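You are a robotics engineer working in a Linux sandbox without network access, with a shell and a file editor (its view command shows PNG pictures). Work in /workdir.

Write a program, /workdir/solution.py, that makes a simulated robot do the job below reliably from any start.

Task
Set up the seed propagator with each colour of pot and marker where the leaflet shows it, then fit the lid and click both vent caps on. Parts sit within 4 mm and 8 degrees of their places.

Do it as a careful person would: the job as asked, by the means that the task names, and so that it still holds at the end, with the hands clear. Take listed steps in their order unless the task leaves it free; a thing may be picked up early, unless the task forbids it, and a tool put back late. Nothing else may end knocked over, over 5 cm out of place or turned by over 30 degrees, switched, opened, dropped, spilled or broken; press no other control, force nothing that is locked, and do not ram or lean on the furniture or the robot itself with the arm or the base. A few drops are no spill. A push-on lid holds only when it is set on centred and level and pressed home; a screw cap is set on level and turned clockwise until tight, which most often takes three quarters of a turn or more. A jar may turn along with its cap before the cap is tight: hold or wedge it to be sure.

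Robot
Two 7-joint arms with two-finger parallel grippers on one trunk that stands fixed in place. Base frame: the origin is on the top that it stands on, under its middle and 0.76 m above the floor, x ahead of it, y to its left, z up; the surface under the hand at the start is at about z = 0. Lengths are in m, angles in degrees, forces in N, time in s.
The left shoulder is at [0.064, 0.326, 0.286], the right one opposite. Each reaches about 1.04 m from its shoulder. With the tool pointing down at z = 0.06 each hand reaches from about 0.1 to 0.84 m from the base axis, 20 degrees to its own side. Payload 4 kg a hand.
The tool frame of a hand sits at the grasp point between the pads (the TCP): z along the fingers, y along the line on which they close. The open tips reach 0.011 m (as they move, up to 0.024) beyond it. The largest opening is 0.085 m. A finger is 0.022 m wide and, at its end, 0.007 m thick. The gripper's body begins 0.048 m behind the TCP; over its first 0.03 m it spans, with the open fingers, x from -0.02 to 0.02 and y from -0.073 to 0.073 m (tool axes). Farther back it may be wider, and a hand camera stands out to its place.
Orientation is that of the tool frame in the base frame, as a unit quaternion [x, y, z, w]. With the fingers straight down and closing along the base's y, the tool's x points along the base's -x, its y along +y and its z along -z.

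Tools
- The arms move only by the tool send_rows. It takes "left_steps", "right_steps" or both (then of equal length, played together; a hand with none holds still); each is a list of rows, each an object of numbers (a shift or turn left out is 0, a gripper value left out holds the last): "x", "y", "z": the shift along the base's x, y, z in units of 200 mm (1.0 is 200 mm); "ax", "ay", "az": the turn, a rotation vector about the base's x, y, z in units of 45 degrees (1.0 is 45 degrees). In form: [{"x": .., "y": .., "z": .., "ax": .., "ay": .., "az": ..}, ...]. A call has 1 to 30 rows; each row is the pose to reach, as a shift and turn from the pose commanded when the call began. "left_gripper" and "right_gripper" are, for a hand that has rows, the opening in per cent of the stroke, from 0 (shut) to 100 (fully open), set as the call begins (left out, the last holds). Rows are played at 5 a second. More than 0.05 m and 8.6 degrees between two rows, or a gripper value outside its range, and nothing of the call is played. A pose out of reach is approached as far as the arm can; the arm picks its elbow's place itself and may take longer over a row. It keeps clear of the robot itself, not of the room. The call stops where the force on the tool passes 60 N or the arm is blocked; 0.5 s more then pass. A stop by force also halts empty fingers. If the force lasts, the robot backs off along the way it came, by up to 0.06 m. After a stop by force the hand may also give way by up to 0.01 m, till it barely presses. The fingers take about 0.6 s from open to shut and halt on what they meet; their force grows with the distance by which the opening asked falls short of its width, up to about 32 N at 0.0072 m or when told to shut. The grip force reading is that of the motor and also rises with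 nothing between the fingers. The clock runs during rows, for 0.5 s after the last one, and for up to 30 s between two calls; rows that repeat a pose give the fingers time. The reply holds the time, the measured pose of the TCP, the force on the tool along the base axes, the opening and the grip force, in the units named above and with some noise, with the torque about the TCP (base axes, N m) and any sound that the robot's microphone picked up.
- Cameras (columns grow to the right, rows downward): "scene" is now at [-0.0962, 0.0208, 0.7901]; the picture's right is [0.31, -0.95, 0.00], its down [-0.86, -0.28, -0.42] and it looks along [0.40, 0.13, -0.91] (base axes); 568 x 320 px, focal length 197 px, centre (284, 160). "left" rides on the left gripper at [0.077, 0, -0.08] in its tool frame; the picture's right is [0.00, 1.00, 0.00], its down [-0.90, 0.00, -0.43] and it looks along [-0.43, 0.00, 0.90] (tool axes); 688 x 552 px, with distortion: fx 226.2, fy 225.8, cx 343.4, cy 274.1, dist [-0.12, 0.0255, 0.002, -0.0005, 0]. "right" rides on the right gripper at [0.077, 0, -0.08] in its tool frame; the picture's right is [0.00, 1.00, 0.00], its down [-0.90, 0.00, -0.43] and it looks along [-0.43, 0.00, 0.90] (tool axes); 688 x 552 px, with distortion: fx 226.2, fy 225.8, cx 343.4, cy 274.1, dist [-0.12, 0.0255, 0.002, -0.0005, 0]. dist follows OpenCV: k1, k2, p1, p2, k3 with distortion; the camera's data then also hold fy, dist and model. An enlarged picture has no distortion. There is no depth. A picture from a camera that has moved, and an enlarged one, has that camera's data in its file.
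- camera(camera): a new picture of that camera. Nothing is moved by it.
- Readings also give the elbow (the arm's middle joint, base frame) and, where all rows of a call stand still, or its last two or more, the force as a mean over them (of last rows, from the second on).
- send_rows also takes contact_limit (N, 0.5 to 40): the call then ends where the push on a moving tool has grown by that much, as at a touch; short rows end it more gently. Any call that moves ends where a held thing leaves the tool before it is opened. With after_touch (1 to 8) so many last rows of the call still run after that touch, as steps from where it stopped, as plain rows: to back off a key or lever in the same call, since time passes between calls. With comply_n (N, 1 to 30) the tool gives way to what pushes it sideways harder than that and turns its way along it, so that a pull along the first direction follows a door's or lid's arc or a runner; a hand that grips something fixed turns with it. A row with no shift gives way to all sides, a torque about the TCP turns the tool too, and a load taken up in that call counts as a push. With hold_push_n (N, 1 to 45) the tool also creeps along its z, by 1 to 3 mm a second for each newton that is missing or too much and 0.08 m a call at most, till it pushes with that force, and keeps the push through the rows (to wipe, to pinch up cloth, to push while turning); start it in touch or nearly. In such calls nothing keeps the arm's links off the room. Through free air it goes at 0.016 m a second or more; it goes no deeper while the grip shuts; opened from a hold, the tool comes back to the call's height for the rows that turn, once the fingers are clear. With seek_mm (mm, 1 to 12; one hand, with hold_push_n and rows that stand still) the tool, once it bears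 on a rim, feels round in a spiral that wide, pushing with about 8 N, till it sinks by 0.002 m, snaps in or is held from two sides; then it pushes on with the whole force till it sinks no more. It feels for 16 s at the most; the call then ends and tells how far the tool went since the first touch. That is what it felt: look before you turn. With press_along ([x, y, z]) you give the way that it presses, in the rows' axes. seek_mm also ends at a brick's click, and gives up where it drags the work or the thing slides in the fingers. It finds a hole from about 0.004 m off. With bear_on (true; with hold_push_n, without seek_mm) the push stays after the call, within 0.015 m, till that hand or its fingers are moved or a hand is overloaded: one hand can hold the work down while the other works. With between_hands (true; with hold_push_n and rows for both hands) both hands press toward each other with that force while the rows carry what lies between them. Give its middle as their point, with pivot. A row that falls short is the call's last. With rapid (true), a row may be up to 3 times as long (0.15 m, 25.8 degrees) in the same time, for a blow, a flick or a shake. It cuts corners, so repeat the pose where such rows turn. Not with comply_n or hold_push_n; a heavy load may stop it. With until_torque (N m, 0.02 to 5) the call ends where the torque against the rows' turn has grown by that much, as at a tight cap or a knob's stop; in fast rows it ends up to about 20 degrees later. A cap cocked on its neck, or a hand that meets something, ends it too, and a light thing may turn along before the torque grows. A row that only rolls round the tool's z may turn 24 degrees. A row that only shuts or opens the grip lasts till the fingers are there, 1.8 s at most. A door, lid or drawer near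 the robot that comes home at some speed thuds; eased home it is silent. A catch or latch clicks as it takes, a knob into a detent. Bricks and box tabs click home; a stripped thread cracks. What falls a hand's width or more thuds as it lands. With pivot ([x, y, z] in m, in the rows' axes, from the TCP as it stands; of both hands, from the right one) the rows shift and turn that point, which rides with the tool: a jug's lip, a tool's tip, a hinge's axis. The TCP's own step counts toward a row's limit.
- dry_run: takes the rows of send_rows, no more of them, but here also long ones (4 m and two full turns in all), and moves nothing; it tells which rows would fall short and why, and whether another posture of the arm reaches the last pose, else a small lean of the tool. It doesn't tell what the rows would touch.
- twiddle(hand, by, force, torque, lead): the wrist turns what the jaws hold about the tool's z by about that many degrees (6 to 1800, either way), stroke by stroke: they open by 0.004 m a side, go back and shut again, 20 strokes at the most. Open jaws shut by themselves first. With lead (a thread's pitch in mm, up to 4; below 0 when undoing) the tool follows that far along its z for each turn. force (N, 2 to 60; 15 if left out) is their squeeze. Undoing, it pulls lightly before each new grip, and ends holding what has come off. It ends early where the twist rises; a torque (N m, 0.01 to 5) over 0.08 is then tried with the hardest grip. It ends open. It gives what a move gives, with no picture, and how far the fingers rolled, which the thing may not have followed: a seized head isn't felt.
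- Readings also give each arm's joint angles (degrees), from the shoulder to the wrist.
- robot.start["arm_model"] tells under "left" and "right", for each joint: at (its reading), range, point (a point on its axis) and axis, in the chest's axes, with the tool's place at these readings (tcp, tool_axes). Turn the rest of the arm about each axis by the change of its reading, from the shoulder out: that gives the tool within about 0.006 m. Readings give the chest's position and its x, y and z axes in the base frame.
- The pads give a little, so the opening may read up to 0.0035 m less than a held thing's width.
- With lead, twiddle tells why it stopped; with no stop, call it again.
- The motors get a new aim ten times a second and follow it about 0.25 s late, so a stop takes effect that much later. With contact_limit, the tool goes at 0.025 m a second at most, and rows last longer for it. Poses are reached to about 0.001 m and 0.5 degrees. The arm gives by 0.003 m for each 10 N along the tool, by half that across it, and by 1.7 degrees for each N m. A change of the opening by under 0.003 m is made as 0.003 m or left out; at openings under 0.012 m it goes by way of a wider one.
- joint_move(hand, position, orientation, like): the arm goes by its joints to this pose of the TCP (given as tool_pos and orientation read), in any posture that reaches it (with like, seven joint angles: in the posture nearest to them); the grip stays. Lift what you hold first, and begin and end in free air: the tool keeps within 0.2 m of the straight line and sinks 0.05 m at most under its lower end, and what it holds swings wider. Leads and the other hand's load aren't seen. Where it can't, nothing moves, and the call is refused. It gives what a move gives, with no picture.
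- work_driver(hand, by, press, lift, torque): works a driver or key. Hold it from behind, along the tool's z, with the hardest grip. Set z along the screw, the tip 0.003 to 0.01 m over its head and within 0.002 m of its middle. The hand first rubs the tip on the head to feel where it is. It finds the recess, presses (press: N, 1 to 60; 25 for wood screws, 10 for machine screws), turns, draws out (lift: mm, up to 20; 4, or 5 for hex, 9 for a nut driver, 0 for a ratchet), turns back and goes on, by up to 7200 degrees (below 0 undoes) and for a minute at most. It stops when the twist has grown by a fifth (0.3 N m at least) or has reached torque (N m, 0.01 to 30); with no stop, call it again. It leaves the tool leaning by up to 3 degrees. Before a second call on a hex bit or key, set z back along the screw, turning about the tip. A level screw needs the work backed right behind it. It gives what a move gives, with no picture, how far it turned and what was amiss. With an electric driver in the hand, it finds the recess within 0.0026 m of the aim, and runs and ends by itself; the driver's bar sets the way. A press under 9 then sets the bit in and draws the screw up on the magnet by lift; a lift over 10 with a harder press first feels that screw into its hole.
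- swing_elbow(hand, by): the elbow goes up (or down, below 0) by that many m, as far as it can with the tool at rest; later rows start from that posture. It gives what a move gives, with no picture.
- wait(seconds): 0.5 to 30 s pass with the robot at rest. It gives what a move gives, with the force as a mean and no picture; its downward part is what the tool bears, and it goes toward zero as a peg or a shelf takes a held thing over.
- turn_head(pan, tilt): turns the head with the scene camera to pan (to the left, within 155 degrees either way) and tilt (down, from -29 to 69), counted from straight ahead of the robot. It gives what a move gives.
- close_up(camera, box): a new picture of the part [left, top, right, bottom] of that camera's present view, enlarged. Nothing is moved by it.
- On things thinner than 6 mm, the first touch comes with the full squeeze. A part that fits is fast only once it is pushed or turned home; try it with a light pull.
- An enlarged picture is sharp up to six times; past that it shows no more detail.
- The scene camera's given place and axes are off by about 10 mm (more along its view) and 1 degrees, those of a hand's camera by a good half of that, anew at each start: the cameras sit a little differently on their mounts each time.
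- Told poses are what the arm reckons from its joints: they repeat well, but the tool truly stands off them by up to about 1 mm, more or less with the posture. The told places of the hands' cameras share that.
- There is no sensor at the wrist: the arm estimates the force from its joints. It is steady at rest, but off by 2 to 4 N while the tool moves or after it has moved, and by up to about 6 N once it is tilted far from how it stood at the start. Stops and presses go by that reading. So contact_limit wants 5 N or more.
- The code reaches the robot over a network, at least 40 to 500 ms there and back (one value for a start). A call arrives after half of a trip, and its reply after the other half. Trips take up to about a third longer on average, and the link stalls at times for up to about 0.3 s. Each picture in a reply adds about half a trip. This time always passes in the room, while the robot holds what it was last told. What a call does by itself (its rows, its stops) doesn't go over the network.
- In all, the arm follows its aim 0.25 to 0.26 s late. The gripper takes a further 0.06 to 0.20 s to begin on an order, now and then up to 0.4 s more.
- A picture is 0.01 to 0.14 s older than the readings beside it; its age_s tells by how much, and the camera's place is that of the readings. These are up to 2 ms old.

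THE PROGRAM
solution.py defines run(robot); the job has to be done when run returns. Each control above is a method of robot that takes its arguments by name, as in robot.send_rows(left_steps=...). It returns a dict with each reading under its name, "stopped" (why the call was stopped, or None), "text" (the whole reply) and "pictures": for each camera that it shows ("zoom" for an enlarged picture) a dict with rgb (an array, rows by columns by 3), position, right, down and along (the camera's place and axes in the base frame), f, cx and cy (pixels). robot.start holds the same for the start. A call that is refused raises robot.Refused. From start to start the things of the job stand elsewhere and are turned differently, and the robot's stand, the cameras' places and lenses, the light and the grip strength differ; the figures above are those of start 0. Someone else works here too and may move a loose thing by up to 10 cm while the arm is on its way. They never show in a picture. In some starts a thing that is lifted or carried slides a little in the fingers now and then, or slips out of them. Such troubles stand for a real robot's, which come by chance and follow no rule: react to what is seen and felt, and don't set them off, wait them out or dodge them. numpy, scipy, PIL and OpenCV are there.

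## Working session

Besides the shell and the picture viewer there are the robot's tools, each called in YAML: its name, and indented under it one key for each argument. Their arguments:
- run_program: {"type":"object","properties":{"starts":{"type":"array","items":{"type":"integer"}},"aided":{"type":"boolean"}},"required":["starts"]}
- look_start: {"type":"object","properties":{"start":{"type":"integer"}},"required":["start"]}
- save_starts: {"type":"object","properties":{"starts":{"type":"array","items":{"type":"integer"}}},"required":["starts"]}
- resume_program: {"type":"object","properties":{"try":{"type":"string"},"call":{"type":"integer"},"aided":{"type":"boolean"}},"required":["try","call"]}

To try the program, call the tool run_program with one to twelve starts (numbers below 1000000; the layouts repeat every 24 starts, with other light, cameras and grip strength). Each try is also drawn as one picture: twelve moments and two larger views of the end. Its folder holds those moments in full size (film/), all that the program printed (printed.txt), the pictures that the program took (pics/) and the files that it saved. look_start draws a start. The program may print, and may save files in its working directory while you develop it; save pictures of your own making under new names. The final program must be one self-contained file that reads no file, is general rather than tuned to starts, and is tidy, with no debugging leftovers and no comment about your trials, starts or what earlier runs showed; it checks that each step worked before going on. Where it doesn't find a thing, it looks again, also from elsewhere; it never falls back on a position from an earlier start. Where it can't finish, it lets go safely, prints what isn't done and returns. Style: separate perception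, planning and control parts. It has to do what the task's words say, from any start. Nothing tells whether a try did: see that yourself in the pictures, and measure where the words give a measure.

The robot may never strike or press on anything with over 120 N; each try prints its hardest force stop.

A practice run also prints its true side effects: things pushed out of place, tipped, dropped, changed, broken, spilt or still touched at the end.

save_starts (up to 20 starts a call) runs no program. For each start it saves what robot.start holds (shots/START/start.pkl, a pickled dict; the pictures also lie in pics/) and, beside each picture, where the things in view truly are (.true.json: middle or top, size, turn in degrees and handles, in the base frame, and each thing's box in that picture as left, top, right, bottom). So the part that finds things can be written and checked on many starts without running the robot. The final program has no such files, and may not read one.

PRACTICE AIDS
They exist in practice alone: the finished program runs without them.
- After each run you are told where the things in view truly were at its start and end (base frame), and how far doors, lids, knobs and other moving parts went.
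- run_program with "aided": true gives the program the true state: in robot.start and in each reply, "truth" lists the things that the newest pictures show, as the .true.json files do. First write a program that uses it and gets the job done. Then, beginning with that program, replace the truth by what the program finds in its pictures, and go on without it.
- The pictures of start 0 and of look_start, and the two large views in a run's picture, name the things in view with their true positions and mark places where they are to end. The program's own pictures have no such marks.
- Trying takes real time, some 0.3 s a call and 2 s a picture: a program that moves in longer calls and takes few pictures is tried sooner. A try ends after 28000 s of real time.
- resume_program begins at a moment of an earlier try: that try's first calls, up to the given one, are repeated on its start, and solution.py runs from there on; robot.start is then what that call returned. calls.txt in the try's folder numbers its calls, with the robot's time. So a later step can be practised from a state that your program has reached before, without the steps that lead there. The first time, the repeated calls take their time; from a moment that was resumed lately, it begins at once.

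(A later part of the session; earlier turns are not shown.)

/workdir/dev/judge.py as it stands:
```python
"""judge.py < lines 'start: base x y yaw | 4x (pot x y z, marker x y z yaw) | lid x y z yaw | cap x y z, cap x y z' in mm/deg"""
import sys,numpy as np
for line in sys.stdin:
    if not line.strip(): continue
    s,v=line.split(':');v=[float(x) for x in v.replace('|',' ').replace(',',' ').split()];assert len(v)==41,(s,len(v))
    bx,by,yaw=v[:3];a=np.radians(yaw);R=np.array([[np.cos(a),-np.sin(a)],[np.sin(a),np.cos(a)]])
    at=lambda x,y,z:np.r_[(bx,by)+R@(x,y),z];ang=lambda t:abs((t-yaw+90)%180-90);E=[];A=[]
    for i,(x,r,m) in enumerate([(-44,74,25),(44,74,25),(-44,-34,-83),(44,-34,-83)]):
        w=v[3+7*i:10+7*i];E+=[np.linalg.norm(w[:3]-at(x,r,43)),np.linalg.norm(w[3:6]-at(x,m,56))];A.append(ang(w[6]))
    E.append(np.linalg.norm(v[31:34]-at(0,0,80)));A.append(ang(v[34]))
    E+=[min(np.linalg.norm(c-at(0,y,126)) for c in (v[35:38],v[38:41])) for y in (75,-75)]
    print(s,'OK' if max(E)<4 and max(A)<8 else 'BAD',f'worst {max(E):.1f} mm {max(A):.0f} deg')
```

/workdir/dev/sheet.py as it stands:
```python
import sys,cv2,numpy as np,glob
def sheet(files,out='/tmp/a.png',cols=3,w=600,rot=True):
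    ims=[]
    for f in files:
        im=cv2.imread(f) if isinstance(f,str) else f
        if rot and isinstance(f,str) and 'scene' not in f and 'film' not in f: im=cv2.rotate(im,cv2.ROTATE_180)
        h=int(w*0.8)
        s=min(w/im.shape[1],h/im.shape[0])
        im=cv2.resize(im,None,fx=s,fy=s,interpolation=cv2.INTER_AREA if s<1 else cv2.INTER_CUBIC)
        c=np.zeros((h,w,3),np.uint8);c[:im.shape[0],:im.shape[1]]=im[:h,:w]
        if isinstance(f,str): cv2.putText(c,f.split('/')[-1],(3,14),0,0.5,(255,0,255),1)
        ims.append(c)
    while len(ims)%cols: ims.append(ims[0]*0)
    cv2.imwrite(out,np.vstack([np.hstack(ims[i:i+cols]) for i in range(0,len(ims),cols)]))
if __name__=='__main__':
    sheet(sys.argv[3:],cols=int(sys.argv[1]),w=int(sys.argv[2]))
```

run_program:
  starts: [1020,1021,1022,1023,1024,1025,1026,1027,1028,1029]

```text
start 1020: the program ran to its end; ended at 899 s after 495 calls; force stops 0; side effects: none; picture: runs/025_start1020/film.png
truly, at the start (base frame, m): propagator base middle [0.254, -0.095, 0.017], turned -89.0 degrees; yellow seed pot middle [0.255, 0.279, 0.037], turned -118.0 degrees; lettuce plant marker middle [0.411, 0.127, 0.05], turned -91.0 degrees; blue seed pot middle [0.15, 0.239, 0.037], turned -113.0 degrees; kale plant marker middle [0.413, 0.251, 0.05], turned -91.0 degrees; white seed pot middle [0.125, 0.108, 0.032], turned -113.0 degrees; leek plant marker middle [0.409, 0.065, 0.05], turned -91.0 degrees; red seed pot middle [0.326, 0.15, 0.037], turned -91.0 degrees; pea plant marker middle [0.412, 0.189, 0.05], turned -91.0 degrees; propagator lid middle [0.261, -0.411, 0.074], turned -86.0 degrees; vent cap middle [0.279, 0.072, 0.018], turned 7.0 degrees; vent cap middle [0.229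, -0.249, 0.015], turned 107.0 degrees; fennel drawer middle [0.603, -0.002, 0.376], slid to 0.0 (shut 0.0, open 0.1); marigold drawer middle [0.603, 0.141, 0.376], slid to 0.0 (shut 0.0, open 0.1); sorrel drawer middle [0.603, -0.145, 0.376], slid to 0.0 (shut 0.0, open 0.1); cosmos drawer middle [0.603, 0.284, 0.376], slid to 0.0 (shut 0.0, open 0.1)
truly, at the end (base frame, m): propagator base middle [0.254, -0.095, 0.017], turned -89.0 degrees; yellow seed pot middle [0.327, -0.05, 0.043], turned -101.0 degrees; lettuce plant marker middle [0.278, -0.051, 0.056], turned -89.0 degrees; blue seed pot middle [0.329, -0.137, 0.043], turned -133.0 degrees; kale plant marker middle [0.28, -0.139, 0.056], turned -89.0 degrees; white seed pot middle [0.219, -0.053, 0.043], turned 154.0 degrees; leek plant marker middle [0.17, -0.053, 0.056], turned -88.0 degrees; red seed pot middle [0.221, -0.141, 0.043], turned -149.0 degrees; pea plant marker middle [0.172, -0.141, 0.056], turned -88.0 degrees; propagator lid middle [0.255, -0.096, 0.08], turned 92.0 degrees; vent cap middle [0.33, -0.094, 0.126], turned -16.0 degrees; vent cap middle [0.18, -0.098, 0.126], turned 76.0 degrees; cosmos drawer middle [0.603, 0.284, 0.376], slid to 0.0 (shut 0.0, open 0.1); lid board middle [0.283, -0.385, 0.005], turned -86.0 degrees; sorrel drawer middle [0.603, -0.145, 0.376], slid to 0.0 (shut 0.0, open 0.1); marigold drawer middle [0.603, 0.141, 0.376], slid to 0.0 (shut 0.0, open 0.1)
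truly, parts that move: fennel drawer slides from 0 (shut) to 100 (open) mm: 0 at the start, 0 to 0 on the way, 0 at the end; marigold drawer slides from 0 (shut) to 100 (open) mm: 0 at the start, 0 to 0 on the way, 0 at the end; sorrel drawer slides from 0 (shut) to 100 (open) mm: 0 at the start, 0 to 0 on the way, 0 at the end; cosmos drawer slides from 0 (shut) to 100 (open) mm: 0 at the start, 0 to 0 on the way, 0 at the end
Trouble: the white pot has slipped from the fingers.
Trouble: the fingers met something on the way to the red pot.
Trouble: the yellow marker is not where it was.
Trouble: the lid has slipped from the fingers.
Done: pots, markers, lid and both vent caps are fitted.

start 1021: the program ran to its end; ended at 656 s after 417 calls; force stops 0; side effects: none; picture: runs/025_start1021/film.png
truly, at the start (base frame, m): propagator base middle [0.295, -0.01, 0.017], turned -90.0 degrees; yellow seed pot middle [0.336, 0.391, 0.037], turned 156.0 degrees; lettuce plant marker middle [0.4, 0.234, 0.05], turned -90.0 degrees; blue seed pot middle [0.185, 0.298, 0.037], turned -139.0 degrees; kale plant marker middle [0.4, 0.358, 0.05], turned -90.0 degrees; white seed pot middle [0.138, 0.451, 0.025], turned -146.0 degrees; leek plant marker middle [0.4, 0.172, 0.05], turned -90.0 degrees; red seed pot middle [0.333, 0.303, 0.037], turned -68.0 degrees; pea plant marker middle [0.4, 0.296, 0.05], turned -90.0 degrees; propagator lid middle [0.259, -0.271, 0.074], turned -11.0 degrees; vent cap middle [0.196, 0.129, 0.016], turned -101.0 degrees; vent cap middle [0.128, 0.192, 0.016], turned 74.0 degrees; sorrel drawer middle [0.603, -0.045, 0.376], slid to 0.0 (shut 0.0, open 0.1); leaflet middle [0.565, -0.01, 0.133], turned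 -90.0 degrees; marigold drawer middle [0.603, 0.241, 0.376], slid to 0.0 (shut 0.0, open 0.1); cosmos drawer middle [0.603, 0.384, 0.376], slid to 0.0 (shut 0.0, open 0.1)
truly, at the end (base frame, m): propagator base middle [0.295, -0.01, 0.017], turned -90.0 degrees; yellow seed pot middle [0.37, 0.034, 0.043], turned 141.0 degrees; lettuce plant marker middle [0.321, 0.035, 0.056], turned -90.0 degrees; blue seed pot middle [0.369, -0.054, 0.043], turned 146.0 degrees; kale plant marker middle [0.318, -0.054, 0.056], turned -90.0 degrees; white seed pot middle [0.262, 0.034, 0.043], turned -15.0 degrees; leek plant marker middle [0.213, 0.034, 0.056], turned -90.0 degrees; red seed pot middle [0.261, -0.054, 0.043], turned -128.0 degrees; pea plant marker middle [0.214, -0.054, 0.056], turned -90.0 degrees; propagator lid middle [0.296, -0.009, 0.08], turned 90.0 degrees; vent cap middle [0.221, -0.008, 0.126], turned -73.0 degrees; vent cap middle [0.371, -0.009, 0.126], turned -31.0 degrees; marigold drawer middle [0.603, 0.241, 0.376], slid to 0.0 (shut 0.0, open 0.1); lid board middle [0.299, -0.29, 0.005], turned -89.0 degrees; seed pot board middle [0.285, 0.265, 0.012], turned -90.0 degrees; fennel drawer middle [0.603, 0.098, 0.376], slid to 0.0 (shut 0.0, open 0.1)
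truly, parts that move: sorrel drawer slides from 0 (shut) to 100 (open) mm: 0 at the start, 0 to 0 on the way, 0 at the end; marigold drawer slides from 0 (shut) to 100 (open) mm: 0 at the start, 0 to 0 on the way, 0 at the end; cosmos drawer slides from 0 (shut) to 100 (open) mm: 0 at the start, 0 to 0 on the way, 0 at the end; fennel drawer slides from 0 (shut) to 100 (open) mm: 0 at the start, 0 to 0 on the way, 0 at the end
Trouble: the yellow marker is not where it was.
Trouble: the white marker is not where it was.
Done: pots, markers, lid and both vent caps are fitted.

start 1022: the program ran to its end; ended at 638 s after 392 calls; force stops 0; side effects: none; picture: runs/025_start1022/film.png
truly, at the start (base frame, m): propagator base middle [0.274, -0.113, 0.017], turned 97.0 degrees; yellow seed pot middle [0.321, 0.357, 0.027], turned -39.0 degrees; lettuce plant marker middle [0.376, 0.13, 0.05], turned -91.0 degrees; blue seed pot middle [0.093, 0.129, 0.033], turned -107.0 degrees; kale plant marker middle [0.379, 0.254, 0.05], turned -91.0 degrees; white seed pot middle [0.175, 0.282, 0.037], turned 70.0 degrees; leek plant marker middle [0.374, 0.068, 0.05], turned -91.0 degrees; red seed pot middle [0.28, 0.174, 0.037], turned 60.0 degrees; pea plant marker middle [0.377, 0.192, 0.05], turned -91.0 degrees; propagator lid middle [0.282, -0.367, 0.074], turned 95.0 degrees; vent cap middle [0.281, 0.048, 0.018], turned 5.0 degrees; vent cap middle [0.215, 0.078, 0.018], turned 168.0 degrees; fennel drawer middle [0.603, -0.002, 0.376], slid to 0.0 (shut 0.0, open 0.1); leaflet middle [0.562, -0.14, 0.133], turned -91.0 degrees; sorrel drawer middle [0.603, -0.145, 0.376], slid to 0.0 (shut 0.0, open 0.1); seed pot board middle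 [0.262, 0.164, 0.012], turned -91.0 degrees
truly, at the end (base frame, m): propagator base middle [0.275, -0.113, 0.017], turned 97.0 degrees; yellow seed pot middle [0.207, -0.166, 0.043], turned -46.0 degrees; lettuce plant marker middle [0.255, -0.159, 0.056], turned -83.0 degrees; blue seed pot middle [0.195, -0.078, 0.043], turned -98.0 degrees; kale plant marker middle [0.246, -0.072, 0.056], turned -83.0 degrees; white seed pot middle [0.315, -0.152, 0.043], turned 94.0 degrees; leek plant marker middle [0.363, -0.146, 0.056], turned -83.0 degrees; red seed pot middle [0.303, -0.065, 0.043], turned 7.0 degrees; pea plant marker middle [0.351, -0.059, 0.056], turned -83.0 degrees; propagator lid middle [0.275, -0.111, 0.08], turned 97.0 degrees; vent cap middle [0.201, -0.121, 0.126], turned -25.0 degrees; vent cap middle [0.35, -0.102, 0.126], turned 149.0 degrees; lid board middle [0.285, -0.385, 0.005], turned -90.0 degrees; leaflet middle [0.562, -0.14, 0.133], turned -91.0 degrees; seed pot board middle [0.262, 0.164, 0.012], turned -91.0 degrees; yellow t-shirt middle [0.312, -0.665, 0.035], its own corners (two of the hem, then the upper outer ends) [[0.296, -0.711, 0.006], [0.3, -0.646, 0.005], [0.297, -0.579, 0.005], [0.351, -0.726, 0.005]], the middle of its top edge [0.314, -0.617, 0.036], 20% lying open
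truly, parts that move: fennel drawer slides from 0 (shut) to 100 (open) mm: 0 at the start, 0 to 0 on the way, 0 at the end; sorrel drawer slides from 0 (shut) to 100 (open) mm: 0 at the start, 0 to 0 on the way, 0 at the end; cosmos drawer slides from 0 (shut) to 100 (open) mm: 0 at the start, 0 to 0 on the way, 0 at the end; marigold drawer slides from 0 (shut) to 100 (open) mm: 0 at the start, 0 to 0 on the way, 0 at the end
Trouble: the yellow marker is not where it was.
Trouble: the red marker is not where it was.
Done: pots, markers, lid and both vent caps are fitted.

start 1023: the program ran to its end; ended at 716 s after 372 calls; force stops 0; side effects: none; picture: runs/025_start1023/film.png
truly, at the start (base frame, m): propagator base middle [0.305, 0.074, 0.017], turned -85.0 degrees; yellow seed pot middle [0.245, 0.445, 0.037], turned -157.0 degrees; lettuce plant marker middle [0.4, 0.334, 0.05], turned -90.0 degrees; blue seed pot middle [0.474, 0.436, 0.027], turned -107.0 degrees; kale plant marker middle [0.4, 0.458, 0.05], turned -90.0 degrees; white seed pot middle [0.148, 0.488, 0.037], turned 59.0 degrees; leek plant marker middle [0.4, 0.272, 0.05], turned -90.0 degrees; red seed pot middle [0.34, 0.306, 0.037], turned -15.0 degrees; pea plant marker middle [0.4, 0.396, 0.05], turned -90.0 degrees; propagator lid middle [0.285, -0.185, 0.074], turned -90.0 degrees; vent cap middle [0.144, 0.262, 0.018], turned 59.0 degrees; vent cap middle [0.241, 0.298, 0.018], turned 48.0 degrees; cosmos drawer middle [0.603, 0.484, 0.376], slid to 0.0 (shut 0.0, open 0.1); marigold drawer middle [0.603, 0.341, 0.376], slid to 0.0 (shut 0.0, open 0.1); sorrel drawer middle [0.603, 0.055, 0.376], slid to 0.0 (shut 0.0, open 0.1); leaflet middle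 [0.567, 0.095, 0.133], turned -90.0 degrees
truly, at the end (base frame, m): propagator base middle [0.306, 0.074, 0.017], turned -85.0 degrees; yellow seed pot middle [0.376, 0.124, 0.043], turned -137.0 degrees; lettuce plant marker middle [0.327, 0.12, 0.056], turned -85.0 degrees; blue seed pot middle [0.383, 0.036, 0.043], turned 168.0 degrees; kale plant marker middle [0.335, 0.032, 0.056], turned -86.0 degrees; white seed pot middle [0.268, 0.115, 0.043], turned 25.0 degrees; leek plant marker middle [0.222, 0.111, 0.056], turned 95.0 degrees; red seed pot middle [0.276, 0.027, 0.043], turned -20.0 degrees; pea plant marker middle [0.224, 0.023, 0.056], turned -85.0 degrees; propagator lid middle [0.307, 0.074, 0.08], turned -85.0 degrees; vent cap middle [0.382, 0.08, 0.126], turned 5.0 degrees; vent cap middle [0.232, 0.068, 0.126], turned 23.0 degrees; marigold drawer middle [0.603, 0.341, 0.376], slid to 0.0 (shut 0.0, open 0.1); fennel drawer middle [0.603, 0.198, 0.376], slid to 0.0 (shut 0.0, open 0.1); cosmos drawer middle [0.603, 0.484, 0.376], slid to 0.0 (shut 0.0, open 0.1); yellow t-shirt middle [0.312, -0.465, 0.035], its own corners (two of the hem, then the upper outer ends) [[0.296, -0.511, 0.006], [0.3, -0.446, 0.005], [0.297, -0.379, 0.005], [0.351, -0.526, 0.005]], the middle of its top edge [0.314, -0.417, 0.036], 20% lying open
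truly, parts that move: cosmos drawer slides from 0 (shut) to 100 (open) mm: 0 at the start, 0 to 0 on the way, 0 at the end; marigold drawer slides from 0 (shut) to 100 (open) mm: 0 at the start, 0 to 0 on the way, 0 at the end; sorrel drawer slides from 0 (shut) to 100 (open) mm: 0 at the start, 0 to 0 on the way, 0 at the end; fennel drawer slides from 0 (shut) to 100 (open) mm: 0 at the start, 0 to 0 on the way, 0 at the end
Trouble: the white marker is not where it was.
Done: pots, markers, lid and both vent caps are fitted.

start 1024: the program ran to its end; ended at 816 s after 479 calls; force stops 0; side effects: none; picture: runs/025_start1024/film.png
truly, at the start (base frame, m): propagator base middle [0.282, 0.088, 0.017], turned -88.0 degrees; yellow seed pot middle [0.263, 0.535, 0.027], turned -137.0 degrees; lettuce plant marker middle [0.4, 0.334, 0.05], turned -90.0 degrees; blue seed pot middle [0.483, 0.472, 0.027], turned -126.0 degrees; kale plant marker middle [0.4, 0.458, 0.05], turned -90.0 degrees; white seed pot middle [0.142, 0.458, 0.037], turned 55.0 degrees; leek plant marker middle [0.4, 0.272, 0.05], turned -90.0 degrees; red seed pot middle [0.337, 0.351, 0.037], turned 165.0 degrees; pea plant marker middle [0.4, 0.396, 0.05], turned -90.0 degrees; propagator lid middle [0.253, -0.184, 0.074], turned 164.0 degrees; vent cap middle [0.145, 0.293, 0.018], turned 147.0 degrees; vent cap middle [0.253, 0.229, 0.016], turned -111.0 degrees; cosmos drawer middle [0.603, 0.484, 0.376], slid to 0.0 (shut 0.0, open 0.1); marigold drawer middle [0.603, 0.341, 0.376], slid to 0.0 (shut 0.0, open 0.1); sorrel drawer middle [0.603, 0.055, 0.376], slid to 0.0 (shut 0.0, open 0.1); leaflet middle [0.565, 0.09, 0.133], turned -90.0 degrees
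truly, at the end (base frame, m): propagator base middle [0.282, 0.087, 0.017], turned -88.0 degrees; yellow seed pot middle [0.355, 0.134, 0.043], turned 135.0 degrees; lettuce plant marker middle [0.306, 0.132, 0.056], turned -88.0 degrees; blue seed pot middle [0.358, 0.046, 0.043], turned 134.0 degrees; kale plant marker middle [0.309, 0.044, 0.056], turned -88.0 degrees; white seed pot middle [0.246, 0.13, 0.043], turned 58.0 degrees; leek plant marker middle [0.198, 0.128, 0.056], turned -88.0 degrees; red seed pot middle [0.25, 0.042, 0.043], turned 160.0 degrees; pea plant marker middle [0.201, 0.04, 0.056], turned -88.0 degrees; propagator lid middle [0.283, 0.087, 0.08], turned 92.0 degrees; vent cap middle [0.358, 0.09, 0.126], turned 100.0 degrees; vent cap middle [0.208, 0.085, 0.126], turned -103.0 degrees; marigold drawer middle [0.603, 0.341, 0.376], slid to 0.0 (shut 0.0, open 0.1); fennel drawer middle [0.603, 0.198, 0.376], slid to 0.0 (shut 0.0, open 0.1); cosmos drawer middle [0.603, 0.484, 0.376], slid to 0.0 (shut 0.0, open 0.1); yellow t-shirt middle [0.312, -0.465, 0.035], its own corners (two of the hem, then the upper outer ends) [[0.296, -0.511, 0.006], [0.3, -0.446, 0.005], [0.297, -0.379, 0.005], [0.351, -0.526, 0.005]], the middle of its top edge [0.314, -0.417, 0.036], 20% lying open
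truly, parts that move: cosmos drawer slides from 0 (shut) to 100 (open) mm: 0 at the start, 0 to 0 on the way, 0 at the end; marigold drawer slides from 0 (shut) to 100 (open) mm: 0 at the start, 0 to 0 on the way, 0 at the end; sorrel drawer slides from 0 (shut) to 100 (open) mm: 0 at the start, 0 to 0 on the way, 0 at the end; fennel drawer slides from 0 (shut) to 100 (open) mm: 0 at the start, 0 to 0 on the way, 0 at the end
Done: pots, markers, lid and both vent caps are fitted.

start 1025: the program ran to its end; ended at 823 s after 436 calls; force stops 0; side effects: none; picture: runs/025_start1025/film.png
truly, at the start (base frame, m): propagator base middle [0.291, -0.026, 0.017], turned -94.0 degrees; yellow seed pot middle [0.324, 0.457, 0.027], turned 110.0 degrees; lettuce plant marker middle [0.413, 0.233, 0.05], turned -88.0 degrees; blue seed pot middle [0.229, 0.419, 0.027], turned 21.0 degrees; kale plant marker middle [0.408, 0.357, 0.05], turned -88.0 degrees; white seed pot middle [0.181, 0.251, 0.037], turned 165.0 degrees; leek plant marker middle [0.415, 0.171, 0.05], turned -88.0 degrees; red seed pot middle [0.303, 0.206, 0.037], turned -45.0 degrees; pea plant marker middle [0.41, 0.295, 0.05], turned -88.0 degrees; propagator lid middle [0.285, -0.285, 0.074], turned -90.0 degrees; vent cap middle [0.155, 0.131, 0.015], turned -62.0 degrees; vent cap middle [0.225, 0.12, 0.015], turned -5.0 degrees; marigold drawer middle [0.603, 0.241, 0.376], slid to 0.0 (shut 0.0, open 0.1); sorrel drawer middle [0.603, -0.045, 0.376], slid to 0.0 (shut 0.0, open 0.1); fennel drawer middle [0.603, 0.098, 0.376], slid to 0.0 (shut 0.0, open 0.1); cosmos drawer middle [0.603, 0.384, 0.376], slid to 0.0 (shut 0.0, open 0.1)
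truly, at the end (base frame, m): propagator base middle [0.291, -0.026, 0.017], turned -94.0 degrees; yellow seed pot middle [0.369, 0.012, 0.043], turned 62.0 degrees; lettuce plant marker middle [0.32, 0.016, 0.056], turned -94.0 degrees; blue seed pot middle [0.361, -0.076, 0.043], turned 17.0 degrees; kale plant marker middle [0.313, -0.072, 0.056], turned -94.0 degrees; white seed pot middle [0.261, 0.021, 0.043], turned 116.0 degrees; leek plant marker middle [0.214, 0.024, 0.056], turned -94.0 degrees; red seed pot middle [0.254, -0.067, 0.043], turned -109.0 degrees; pea plant marker middle [0.203, -0.064, 0.056], turned -94.0 degrees; propagator lid middle [0.291, -0.025, 0.08], turned -94.0 degrees; vent cap middle [0.217, -0.019, 0.126], turned -16.0 degrees; vent cap middle [0.366, -0.031, 0.126], turned 42.0 degrees; cosmos drawer middle [0.603, 0.384, 0.376], slid to 0.0 (shut 0.0, open 0.1); marigold drawer middle [0.603, 0.241, 0.376], slid to 0.0 (shut 0.0, open 0.1); lid board middle [0.285, -0.285, 0.005], turned -90.0 degrees; seed pot board middle [0.297, 0.26, 0.012], turned -88.0 degrees
truly, parts that move: marigold drawer slides from 0 (shut) to 100 (open) mm: 0 at the start, 0 to 0 on the way, 0 at the end; sorrel drawer slides from 0 (shut) to 100 (open) mm: 0 at the start, 0 to 0 on the way, 0 at the end; fennel drawer slides from 0 (shut) to 100 (open) mm: 0 at the start, 0 to 0 on the way, 0 at the end; cosmos drawer slides from 0 (shut) to 100 (open) mm: 0 at the start, 0 to 0 on the way, 0 at the end
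Trouble: the fingers met something on the way to the yellow pot.
Trouble: the yellow marker is not where it was.
Trouble: the vent cap 2 cannot be put there as it is held.
Done: pots, markers, lid and both vent caps are fitted.

start 1026: the program ran to its end; ended at 748 s after 378 calls; force stops 0; side effects: none; picture: runs/025_start1026/film.png
truly, at the start (base frame, m): propagator base middle [0.286, -0.014, 0.017], turned -92.0 degrees; yellow seed pot middle [0.255, 0.429, 0.027], turned -79.0 degrees; lettuce plant marker middle [0.388, 0.241, 0.05], turned -89.0 degrees; blue seed pot middle [0.473, 0.247, 0.027], turned -5.0 degrees; kale plant marker middle [0.387, 0.365, 0.05], turned -89.0 degrees; white seed pot middle [0.159, 0.437, 0.027], turned 76.0 degrees; leek plant marker middle [0.389, 0.179, 0.05], turned -89.0 degrees; red seed pot middle [0.248, 0.289, 0.037], turned -44.0 degrees; pea plant marker middle [0.387, 0.303, 0.05], turned -89.0 degrees; propagator lid middle [0.24, -0.297, 0.074], turned 174.0 degrees; vent cap middle [0.287, 0.134, 0.016], turned -40.0 degrees; vent cap middle [0.127, 0.168, 0.018], turned 53.0 degrees; sorrel drawer middle [0.603, -0.045, 0.376], slid to 0.0 (shut 0.0, open 0.1); fennel drawer middle [0.603, 0.098, 0.376], slid to 0.0 (shut 0.0, open 0.1); cosmos drawer middle [0.603, 0.384, 0.376], slid to 0.0 (shut 0.0, open 0.1); leaflet middle [0.556, -0.029, 0.133], turned -91.0 degrees
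truly, at the end (base frame, m): propagator base middle [0.287, -0.014, 0.017], turned -92.0 degrees; yellow seed pot middle [0.362, 0.027, 0.043], turned -82.0 degrees; lettuce plant marker middle [0.313, 0.028, 0.056], turned -92.0 degrees; blue seed pot middle [0.359, -0.061, 0.043], turned -52.0 degrees; kale plant marker middle [0.308, -0.059, 0.056], turned -92.0 degrees; white seed pot middle [0.254, 0.03, 0.043], turned 119.0 degrees; leek plant marker middle [0.205, 0.033, 0.056], turned -92.0 degrees; red seed pot middle [0.252, -0.057, 0.043], turned -46.0 degrees; pea plant marker middle [0.202, -0.055, 0.056], turned -92.0 degrees; propagator lid middle [0.287, -0.014, 0.08], turned -92.0 degrees; vent cap middle [0.212, -0.011, 0.126], turned 133.0 degrees; vent cap middle [0.362, -0.017, 0.126], turned -5.0 degrees; lid board middle [0.285, -0.285, 0.005], turned -90.0 degrees; seed pot board middle [0.272, 0.271, 0.012], turned -89.0 degrees; yellow t-shirt middle [0.312, -0.565, 0.035], its own corners (two of the hem, then the upper outer ends) [[0.296, -0.611, 0.006], [0.3, -0.546, 0.005], [0.297, -0.479, 0.005], [0.351, -0.626, 0.005]], the middle of its top edge [0.314, -0.517, 0.036], 20% lying open; ironing tub middle [0.3, -0.565, 0.035], turned -90.0 degrees
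truly, parts that move: sorrel drawer slides from 0 (shut) to 100 (open) mm: 0 at the start, 0 to 0 on the way, 0 at the end; fennel drawer slides from 0 (shut) to 100 (open) mm: 0 at the start, 0 to 0 on the way, 0 at the end; cosmos drawer slides from 0 (shut) to 100 (open) mm: 0 at the start, 0 to 0 on the way, 0 at the end; marigold drawer slides from 0 (shut) to 100 (open) mm: 0 at the start, 0 to 0 on the way, 0 at the end
Done: pots, markers, lid and both vent caps are fitted.

start 1027: the program ran to its end; ended at 673 s after 419 calls; force stops 0; side effects: none; picture: runs/025_start1027/film.png
truly, at the start (base frame, m): propagator base middle [0.299, -0.087, 0.017], turned -92.0 degrees; yellow seed pot middle [0.251, 0.29, 0.037], turned 142.0 degrees; lettuce plant marker middle [0.394, 0.159, 0.05], turned -87.0 degrees; blue seed pot middle [0.368, 0.351, 0.027], turned -60.0 degrees; kale plant marker middle [0.387, 0.283, 0.05], turned -87.0 degrees; white seed pot middle [0.135, 0.141, 0.037], turned -18.0 degrees; leek plant marker middle [0.397, 0.097, 0.05], turned -87.0 degrees; red seed pot middle [0.289, 0.175, 0.037], turned 168.0 degrees; pea plant marker middle [0.391, 0.221, 0.05], turned -87.0 degrees; propagator lid middle [0.262, -0.346, 0.074], turned 179.0 degrees; vent cap middle [0.121, -0.046, 0.008], turned -37.0 degrees; vent cap middle [0.356, 0.084, 0.018], turned 129.0 degrees; sorrel drawer middle [0.603, -0.145, 0.376], slid to 0.0 (shut 0.0, open 0.1); marigold drawer middle [0.603, 0.141, 0.376], slid to 0.0 (shut 0.0, open 0.1); cosmos drawer middle [0.603, 0.284, 0.376], slid to 0.0 (shut 0.0, open 0.1); fennel drawer middle [0.603, -0.002, 0.376], slid to 0.0 (shut 0.0, open 0.1)
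truly, at the end (base frame, m): propagator base middle [0.299, -0.087, 0.017], turned -92.0 degrees; yellow seed pot middle [0.374, -0.045, 0.043], turned 50.0 degrees; lettuce plant marker middle [0.325, -0.044, 0.056], turned -92.0 degrees; blue seed pot middle [0.372, -0.133, 0.043], turned -62.0 degrees; kale plant marker middle [0.323, -0.131, 0.056], turned -92.0 degrees; white seed pot middle [0.266, -0.042, 0.043], turned -34.0 degrees; leek plant marker middle [0.217, -0.04, 0.056], turned 88.0 degrees; red seed pot middle [0.264, -0.129, 0.043], turned -163.0 degrees; pea plant marker middle [0.215, -0.129, 0.056], turned 89.0 degrees; propagator lid middle [0.3, -0.086, 0.08], turned -91.0 degrees; vent cap middle [0.375, -0.088, 0.126], turned -150.0 degrees; vent cap middle [0.225, -0.084, 0.126], turned 118.0 degrees; lid board middle [0.293, -0.369, 0.005], turned -87.0 degrees; sorrel drawer middle [0.603, -0.145, 0.376], slid to 0.0 (shut 0.0, open 0.1); seed pot board middle [0.277, 0.184, 0.012], turned -87.0 degrees; leaflet middle [0.565, -0.11, 0.133], turned -90.0 degrees
truly, parts that move: sorrel drawer slides from 0 (shut) to 100 (open) mm: 0 at the start, 0 to 0 on the way, 0 at the end; marigold drawer slides from 0 (shut) to 100 (open) mm: 0 at the start, 0 to 0 on the way, 0 at the end; cosmos drawer slides from 0 (shut) to 100 (open) mm: 0 at the start, 0 to 0 on the way, 0 at the end; fennel drawer slides from 0 (shut) to 100 (open) mm: 0 at the start, 0 to 0 on the way, 0 at the end
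Trouble: the yellow marker is not where it was.
Trouble: the blue marker is not where it was.
Trouble: the white marker is not where it was.
Trouble: the red marker is not where it was.
Done: pots, markers, lid and both vent caps are fitted.

start 1028: the program ran to its end; ended at 643 s after 397 calls; force stops 0; side effects: none; picture: runs/025_start1028/film.png
truly, at the start (base frame, m): propagator base middle [0.31, -0.096, 0.017], turned 86.0 degrees; yellow seed pot middle [0.287, 0.339, 0.027], turned -41.0 degrees; lettuce plant marker middle [0.402, 0.14, 0.05], turned -91.0 degrees; blue seed pot middle [0.12, 0.223, 0.032], turned 20.0 degrees; kale plant marker middle [0.403, 0.264, 0.05], turned -91.0 degrees; white seed pot middle [0.218, 0.253, 0.037], turned -91.0 degrees; leek plant marker middle [0.401, 0.078, 0.05], turned -91.0 degrees; red seed pot middle [0.247, 0.163, 0.037], turned 153.0 degrees; pea plant marker middle [0.402, 0.202, 0.05], turned -91.0 degrees; propagator lid middle [0.236, -0.38, 0.074], turned 0.0 degrees; vent cap middle [0.135, 0.021, 0.008], turned -123.0 degrees; vent cap middle [0.142, 0.091, 0.018], turned 103.0 degrees; marigold drawer middle [0.603, 0.141, 0.376], slid to 0.0 (shut 0.0, open 0.1); sorrel drawer middle [0.603, -0.145, 0.376], slid to 0.0 (shut 0.0, open 0.1); fennel drawer middle [0.603, -0.002, 0.376], slid to 0.0 (shut 0.0, open 0.1); leaflet middle [0.565, -0.11, 0.133], turned -90.0 degrees
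truly, at the end (base frame, m): propagator base middle [0.31, -0.096, 0.017], turned 86.0 degrees; yellow seed pot middle [0.234, -0.135, 0.043], turned -45.0 degrees; lettuce plant marker middle [0.282, -0.138, 0.056], turned -94.0 degrees; blue seed pot middle [0.239, -0.047, 0.043], turned 32.0 degrees; kale plant marker middle [0.29, -0.051, 0.056], turned -94.0 degrees; white seed pot middle [0.341, -0.142, 0.043], turned -78.0 degrees; leek plant marker middle [0.39, -0.145, 0.056], turned -93.0 degrees; red seed pot middle [0.347, -0.054, 0.043], turned 104.0 degrees; pea plant marker middle [0.398, -0.058, 0.056], turned -94.0 degrees; propagator lid middle [0.31, -0.095, 0.08], turned 86.0 degrees; vent cap middle [0.385, -0.1, 0.126], turned -127.0 degrees; vent cap middle [0.235, -0.09, 0.126], turned 100.0 degrees; lid board middle [0.287, -0.369, 0.005], turned -85.0 degrees; sorrel drawer middle [0.603, -0.145, 0.376], slid to 0.0 (shut 0.0, open 0.1); marigold drawer middle [0.603, 0.141, 0.376], slid to 0.0 (shut 0.0, open 0.1); seed pot board middle [0.287, 0.172, 0.012], turned -91.0 degrees
truly, parts that move: marigold drawer slides from 0 (shut) to 100 (open) mm: 0 at the start, 0 to 0 on the way, 0 at the end; sorrel drawer slides from 0 (shut) to 100 (open) mm: 0 at the start, 0 to 0 on the way, 0 at the end; fennel drawer slides from 0 (shut) to 100 (open) mm: 0 at the start, 0 to 0 on the way, 0 at the end; cosmos drawer slides from 0 (shut) to 100 (open) mm: 0 at the start, 0 to 0 on the way, 0 at the end
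Trouble: the blue marker has moved.
Trouble: the blue marker is not where it was.
Done: pots, markers, lid and both vent caps are fitted.

start 1029: the program ran to its end; ended at 1045 s after 583 calls; force stops 0; side effects: none; picture: runs/025_start1029/film.png
truly, at the start (base frame, m): propagator base middle [0.292, 0.051, 0.017], turned -97.0 degrees; yellow seed pot middle [0.333, 0.468, 0.032], turned -29.0 degrees; lettuce plant marker middle [0.4, 0.284, 0.05], turned -90.0 degrees; blue seed pot middle [0.479, 0.406, 0.027], turned 23.0 degrees; kale plant marker middle [0.4, 0.408, 0.05], turned -90.0 degrees; white seed pot middle [0.212, 0.442, 0.037], turned 162.0 degrees; leek plant marker middle [0.4, 0.222, 0.05], turned -90.0 degrees; red seed pot middle [0.307, 0.316, 0.037], turned -167.0 degrees; pea plant marker middle [0.4, 0.346, 0.05], turned -90.0 degrees; propagator lid middle [0.23, -0.222, 0.074], turned 2.0 degrees; vent cap middle [0.278, 0.229, 0.018], turned 146.0 degrees; vent cap middle [0.357, 0.21, 0.018], turned 47.0 degrees; sorrel drawer middle [0.603, 0.005, 0.376], slid to 0.0 (shut 0.0, open 0.1); leaflet middle [0.565, 0.04, 0.133], turned -90.0 degrees; fennel drawer middle [0.603, 0.148, 0.376], slid to 0.0 (shut 0.0, open 0.1); seed pot board middle [0.285, 0.315, 0.012], turned -90.0 degrees
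truly, at the end (base frame, m): propagator base middle [0.293, 0.051, 0.017], turned -97.0 degrees; yellow seed pot middle [0.372, 0.087, 0.043], turned -30.0 degrees; lettuce plant marker middle [0.323, 0.092, 0.056], turned -97.0 degrees; blue seed pot middle [0.362, -0.001, 0.043], turned -74.0 degrees; kale plant marker middle [0.313, 0.005, 0.056], turned -97.0 degrees; white seed pot middle [0.264, 0.099, 0.043], turned -59.0 degrees; leek plant marker middle [0.215, 0.105, 0.056], turned -97.0 degrees; red seed pot middle [0.254, 0.011, 0.043], turned -157.0 degrees; pea plant marker middle [0.207, 0.017, 0.056], turned 83.0 degrees; propagator lid middle [0.293, 0.052, 0.08], turned 84.0 degrees; vent cap middle [0.367, 0.044, 0.126], turned 108.0 degrees; vent cap middle [0.218, 0.06, 0.126], turned 39.0 degrees; seed pot board middle [0.285, 0.315, 0.012], turned -90.0 degrees; fennel drawer middle [0.603, 0.148, 0.376], slid to 0.0 (shut 0.0, open 0.1); lid board middle [0.285, -0.235, 0.005], turned -90.0 degrees; yellow t-shirt middle [0.312, -0.515, 0.035], its own corners (two of the hem, then the upper outer ends) [[0.296, -0.561, 0.006], [0.3, -0.496, 0.005], [0.297, -0.429, 0.005], [0.351, -0.576, 0.005]], the middle of its top edge [0.314, -0.467, 0.036], 20% lying open
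truly, parts that move: sorrel drawer slides from 0 (shut) to 100 (open) mm: 0 at the start, 0 to 0 on the way, 0 at the end; fennel drawer slides from 0 (shut) to 100 (open) mm: 0 at the start, 0 to 0 on the way, 0 at the end; cosmos drawer slides from 0 (shut) to 100 (open) mm: 0 at the start, 0 to 0 on the way, 0 at the end; marigold drawer slides from 0 (shut) to 100 (open) mm: 0 at the start, 0 to 0 on the way, 0 at the end
Trouble: the white pot has slipped from the fingers.
Trouble: the white marker is not where it was.
Trouble: the red marker has slipped from the fingers.
Trouble: the red marker cannot be put in its place as it is held.
Done: pots, markers, lid and both vent caps are fitted.
```

```bash
cd /workdir && python3 dev/judge.py <<'E'
1020: 254 -95 -89 | 327 -50 43 278 -51 56 -89, 329 -137 43 280 -139 56 -89, 219 -53 43 170 -53 56 -88, 221 -141 43 172 -141 56 -88 | 255 -96 80 92 | 330 -94 126 180 -98 126
1021: 295 -10 -90 | 370 34 43 321 35 56 -90, 369 -54 43 318 -54 56 -90, 262 34 43 213 34 56 -90, 261 -54 43 214 -54 56 -90 | 296 -9 80 90 | 221 -8 126 371 -9 126
1022: 275 -113 97 | 207 -166 43 255 -159 56 -83, 195 -78 43 246 -72 56 -83, 315 -152 43 363 -146 56 -83, 303 -65 43 351 -59 56 -83 | 275 -111 80 97 | 201 -121 126 350 -102 126
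1023: 306 74 -85 | 376 124 43 327 120 56 -85, 383 36 43 335 32 56 -86, 268 115 43 222 111 56 95, 276 27 43 224 23 56 -85 | 307 74 80 -85 | 382 80 126 232 68 126
1024: 282 87 -88 | 355 134 43 306 132 56 -88, 358 46 43 309 44 56 -88, 246 130 43 198 128 56 -88, 250 42 43 201 40 56 -88 | 283 87 80 92 | 358 90 126 208 85 126
1025: 291 -26 -94 | 369 12 43 320 16 56 -94, 361 -76 43 313 -72 56 -94, 261 21 43 214 24 56 -94, 254 -67 43 203 -64 56 -94 | 291 -25 80 -94 | 217 -19 126 366 -31 126
1026: 287 -14 -92 | 362 27 43 313 28 56 -92, 359 -61 43 308 -59 56 -92, 254 30 43 205 33 56 -92, 252 -57 43 202 -55 56 -92 | 287 -14 80 -92 | 212 -11 126 362 -17 126
1027: 299 -87 -92 | 374 -45 43 325 -44 56 -92, 372 -133 43 323 -131 56 -92, 266 -42 43 217 -40 56 88, 264 -129 43 215 -129 56 89 | 300 -86 80 -91 | 375 -88 126 225 -84 126
1028: 310 -96 86 | 234 -135 43 282 -138 56 -94, 239 -47 43 290 -51 56 -94, 341 -142 43 390 -145 56 -93, 347 -54 43 398 -58 56 -94 | 310 -95 80 86 | 385 -100 126 235 -90 126
1029: 293 51 -97 | 372 87 43 323 92 56 -97, 362 -1 43 313 5 56 -97, 264 99 43 215 105 56 -97, 254 11 43 207 17 56 83 | 293 52 80 84 | 367 44 126 218 60 126
E
cp solution.py dev/final_025.py
python3 - <<'E'
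import cv2,sys
sys.path.insert(0,'/workdir/dev')
from sheet import sheet
import glob
ims=[]
for s in range(1020,1030):
    im=cv2.imread(sorted(glob.glob(f'/workdir/runs/025_start{s}/film/*.png'))[-1]);cv2.putText(im,str(s),(8,30),0,1,(0,0,255),2);ims.append(im)
sheet(ims,'/tmp/a.png',3,560)
E
```

```text
1020 OK worst 2.0 mm 1 deg
1021 OK worst 2.2 mm 0 deg
1022 OK worst 2.0 mm 0 deg
1023 OK worst 3.2 mm 1 deg
1024 OK worst 1.1 mm 0 deg
1025 OK worst 2.7 mm 0 deg
1026 OK worst 2.5 mm 0 deg
1027 OK worst 1.9 mm 1 deg
1028 OK worst 2.1 mm 1 deg
1029 OK worst 2.2 mm 1 deg
```

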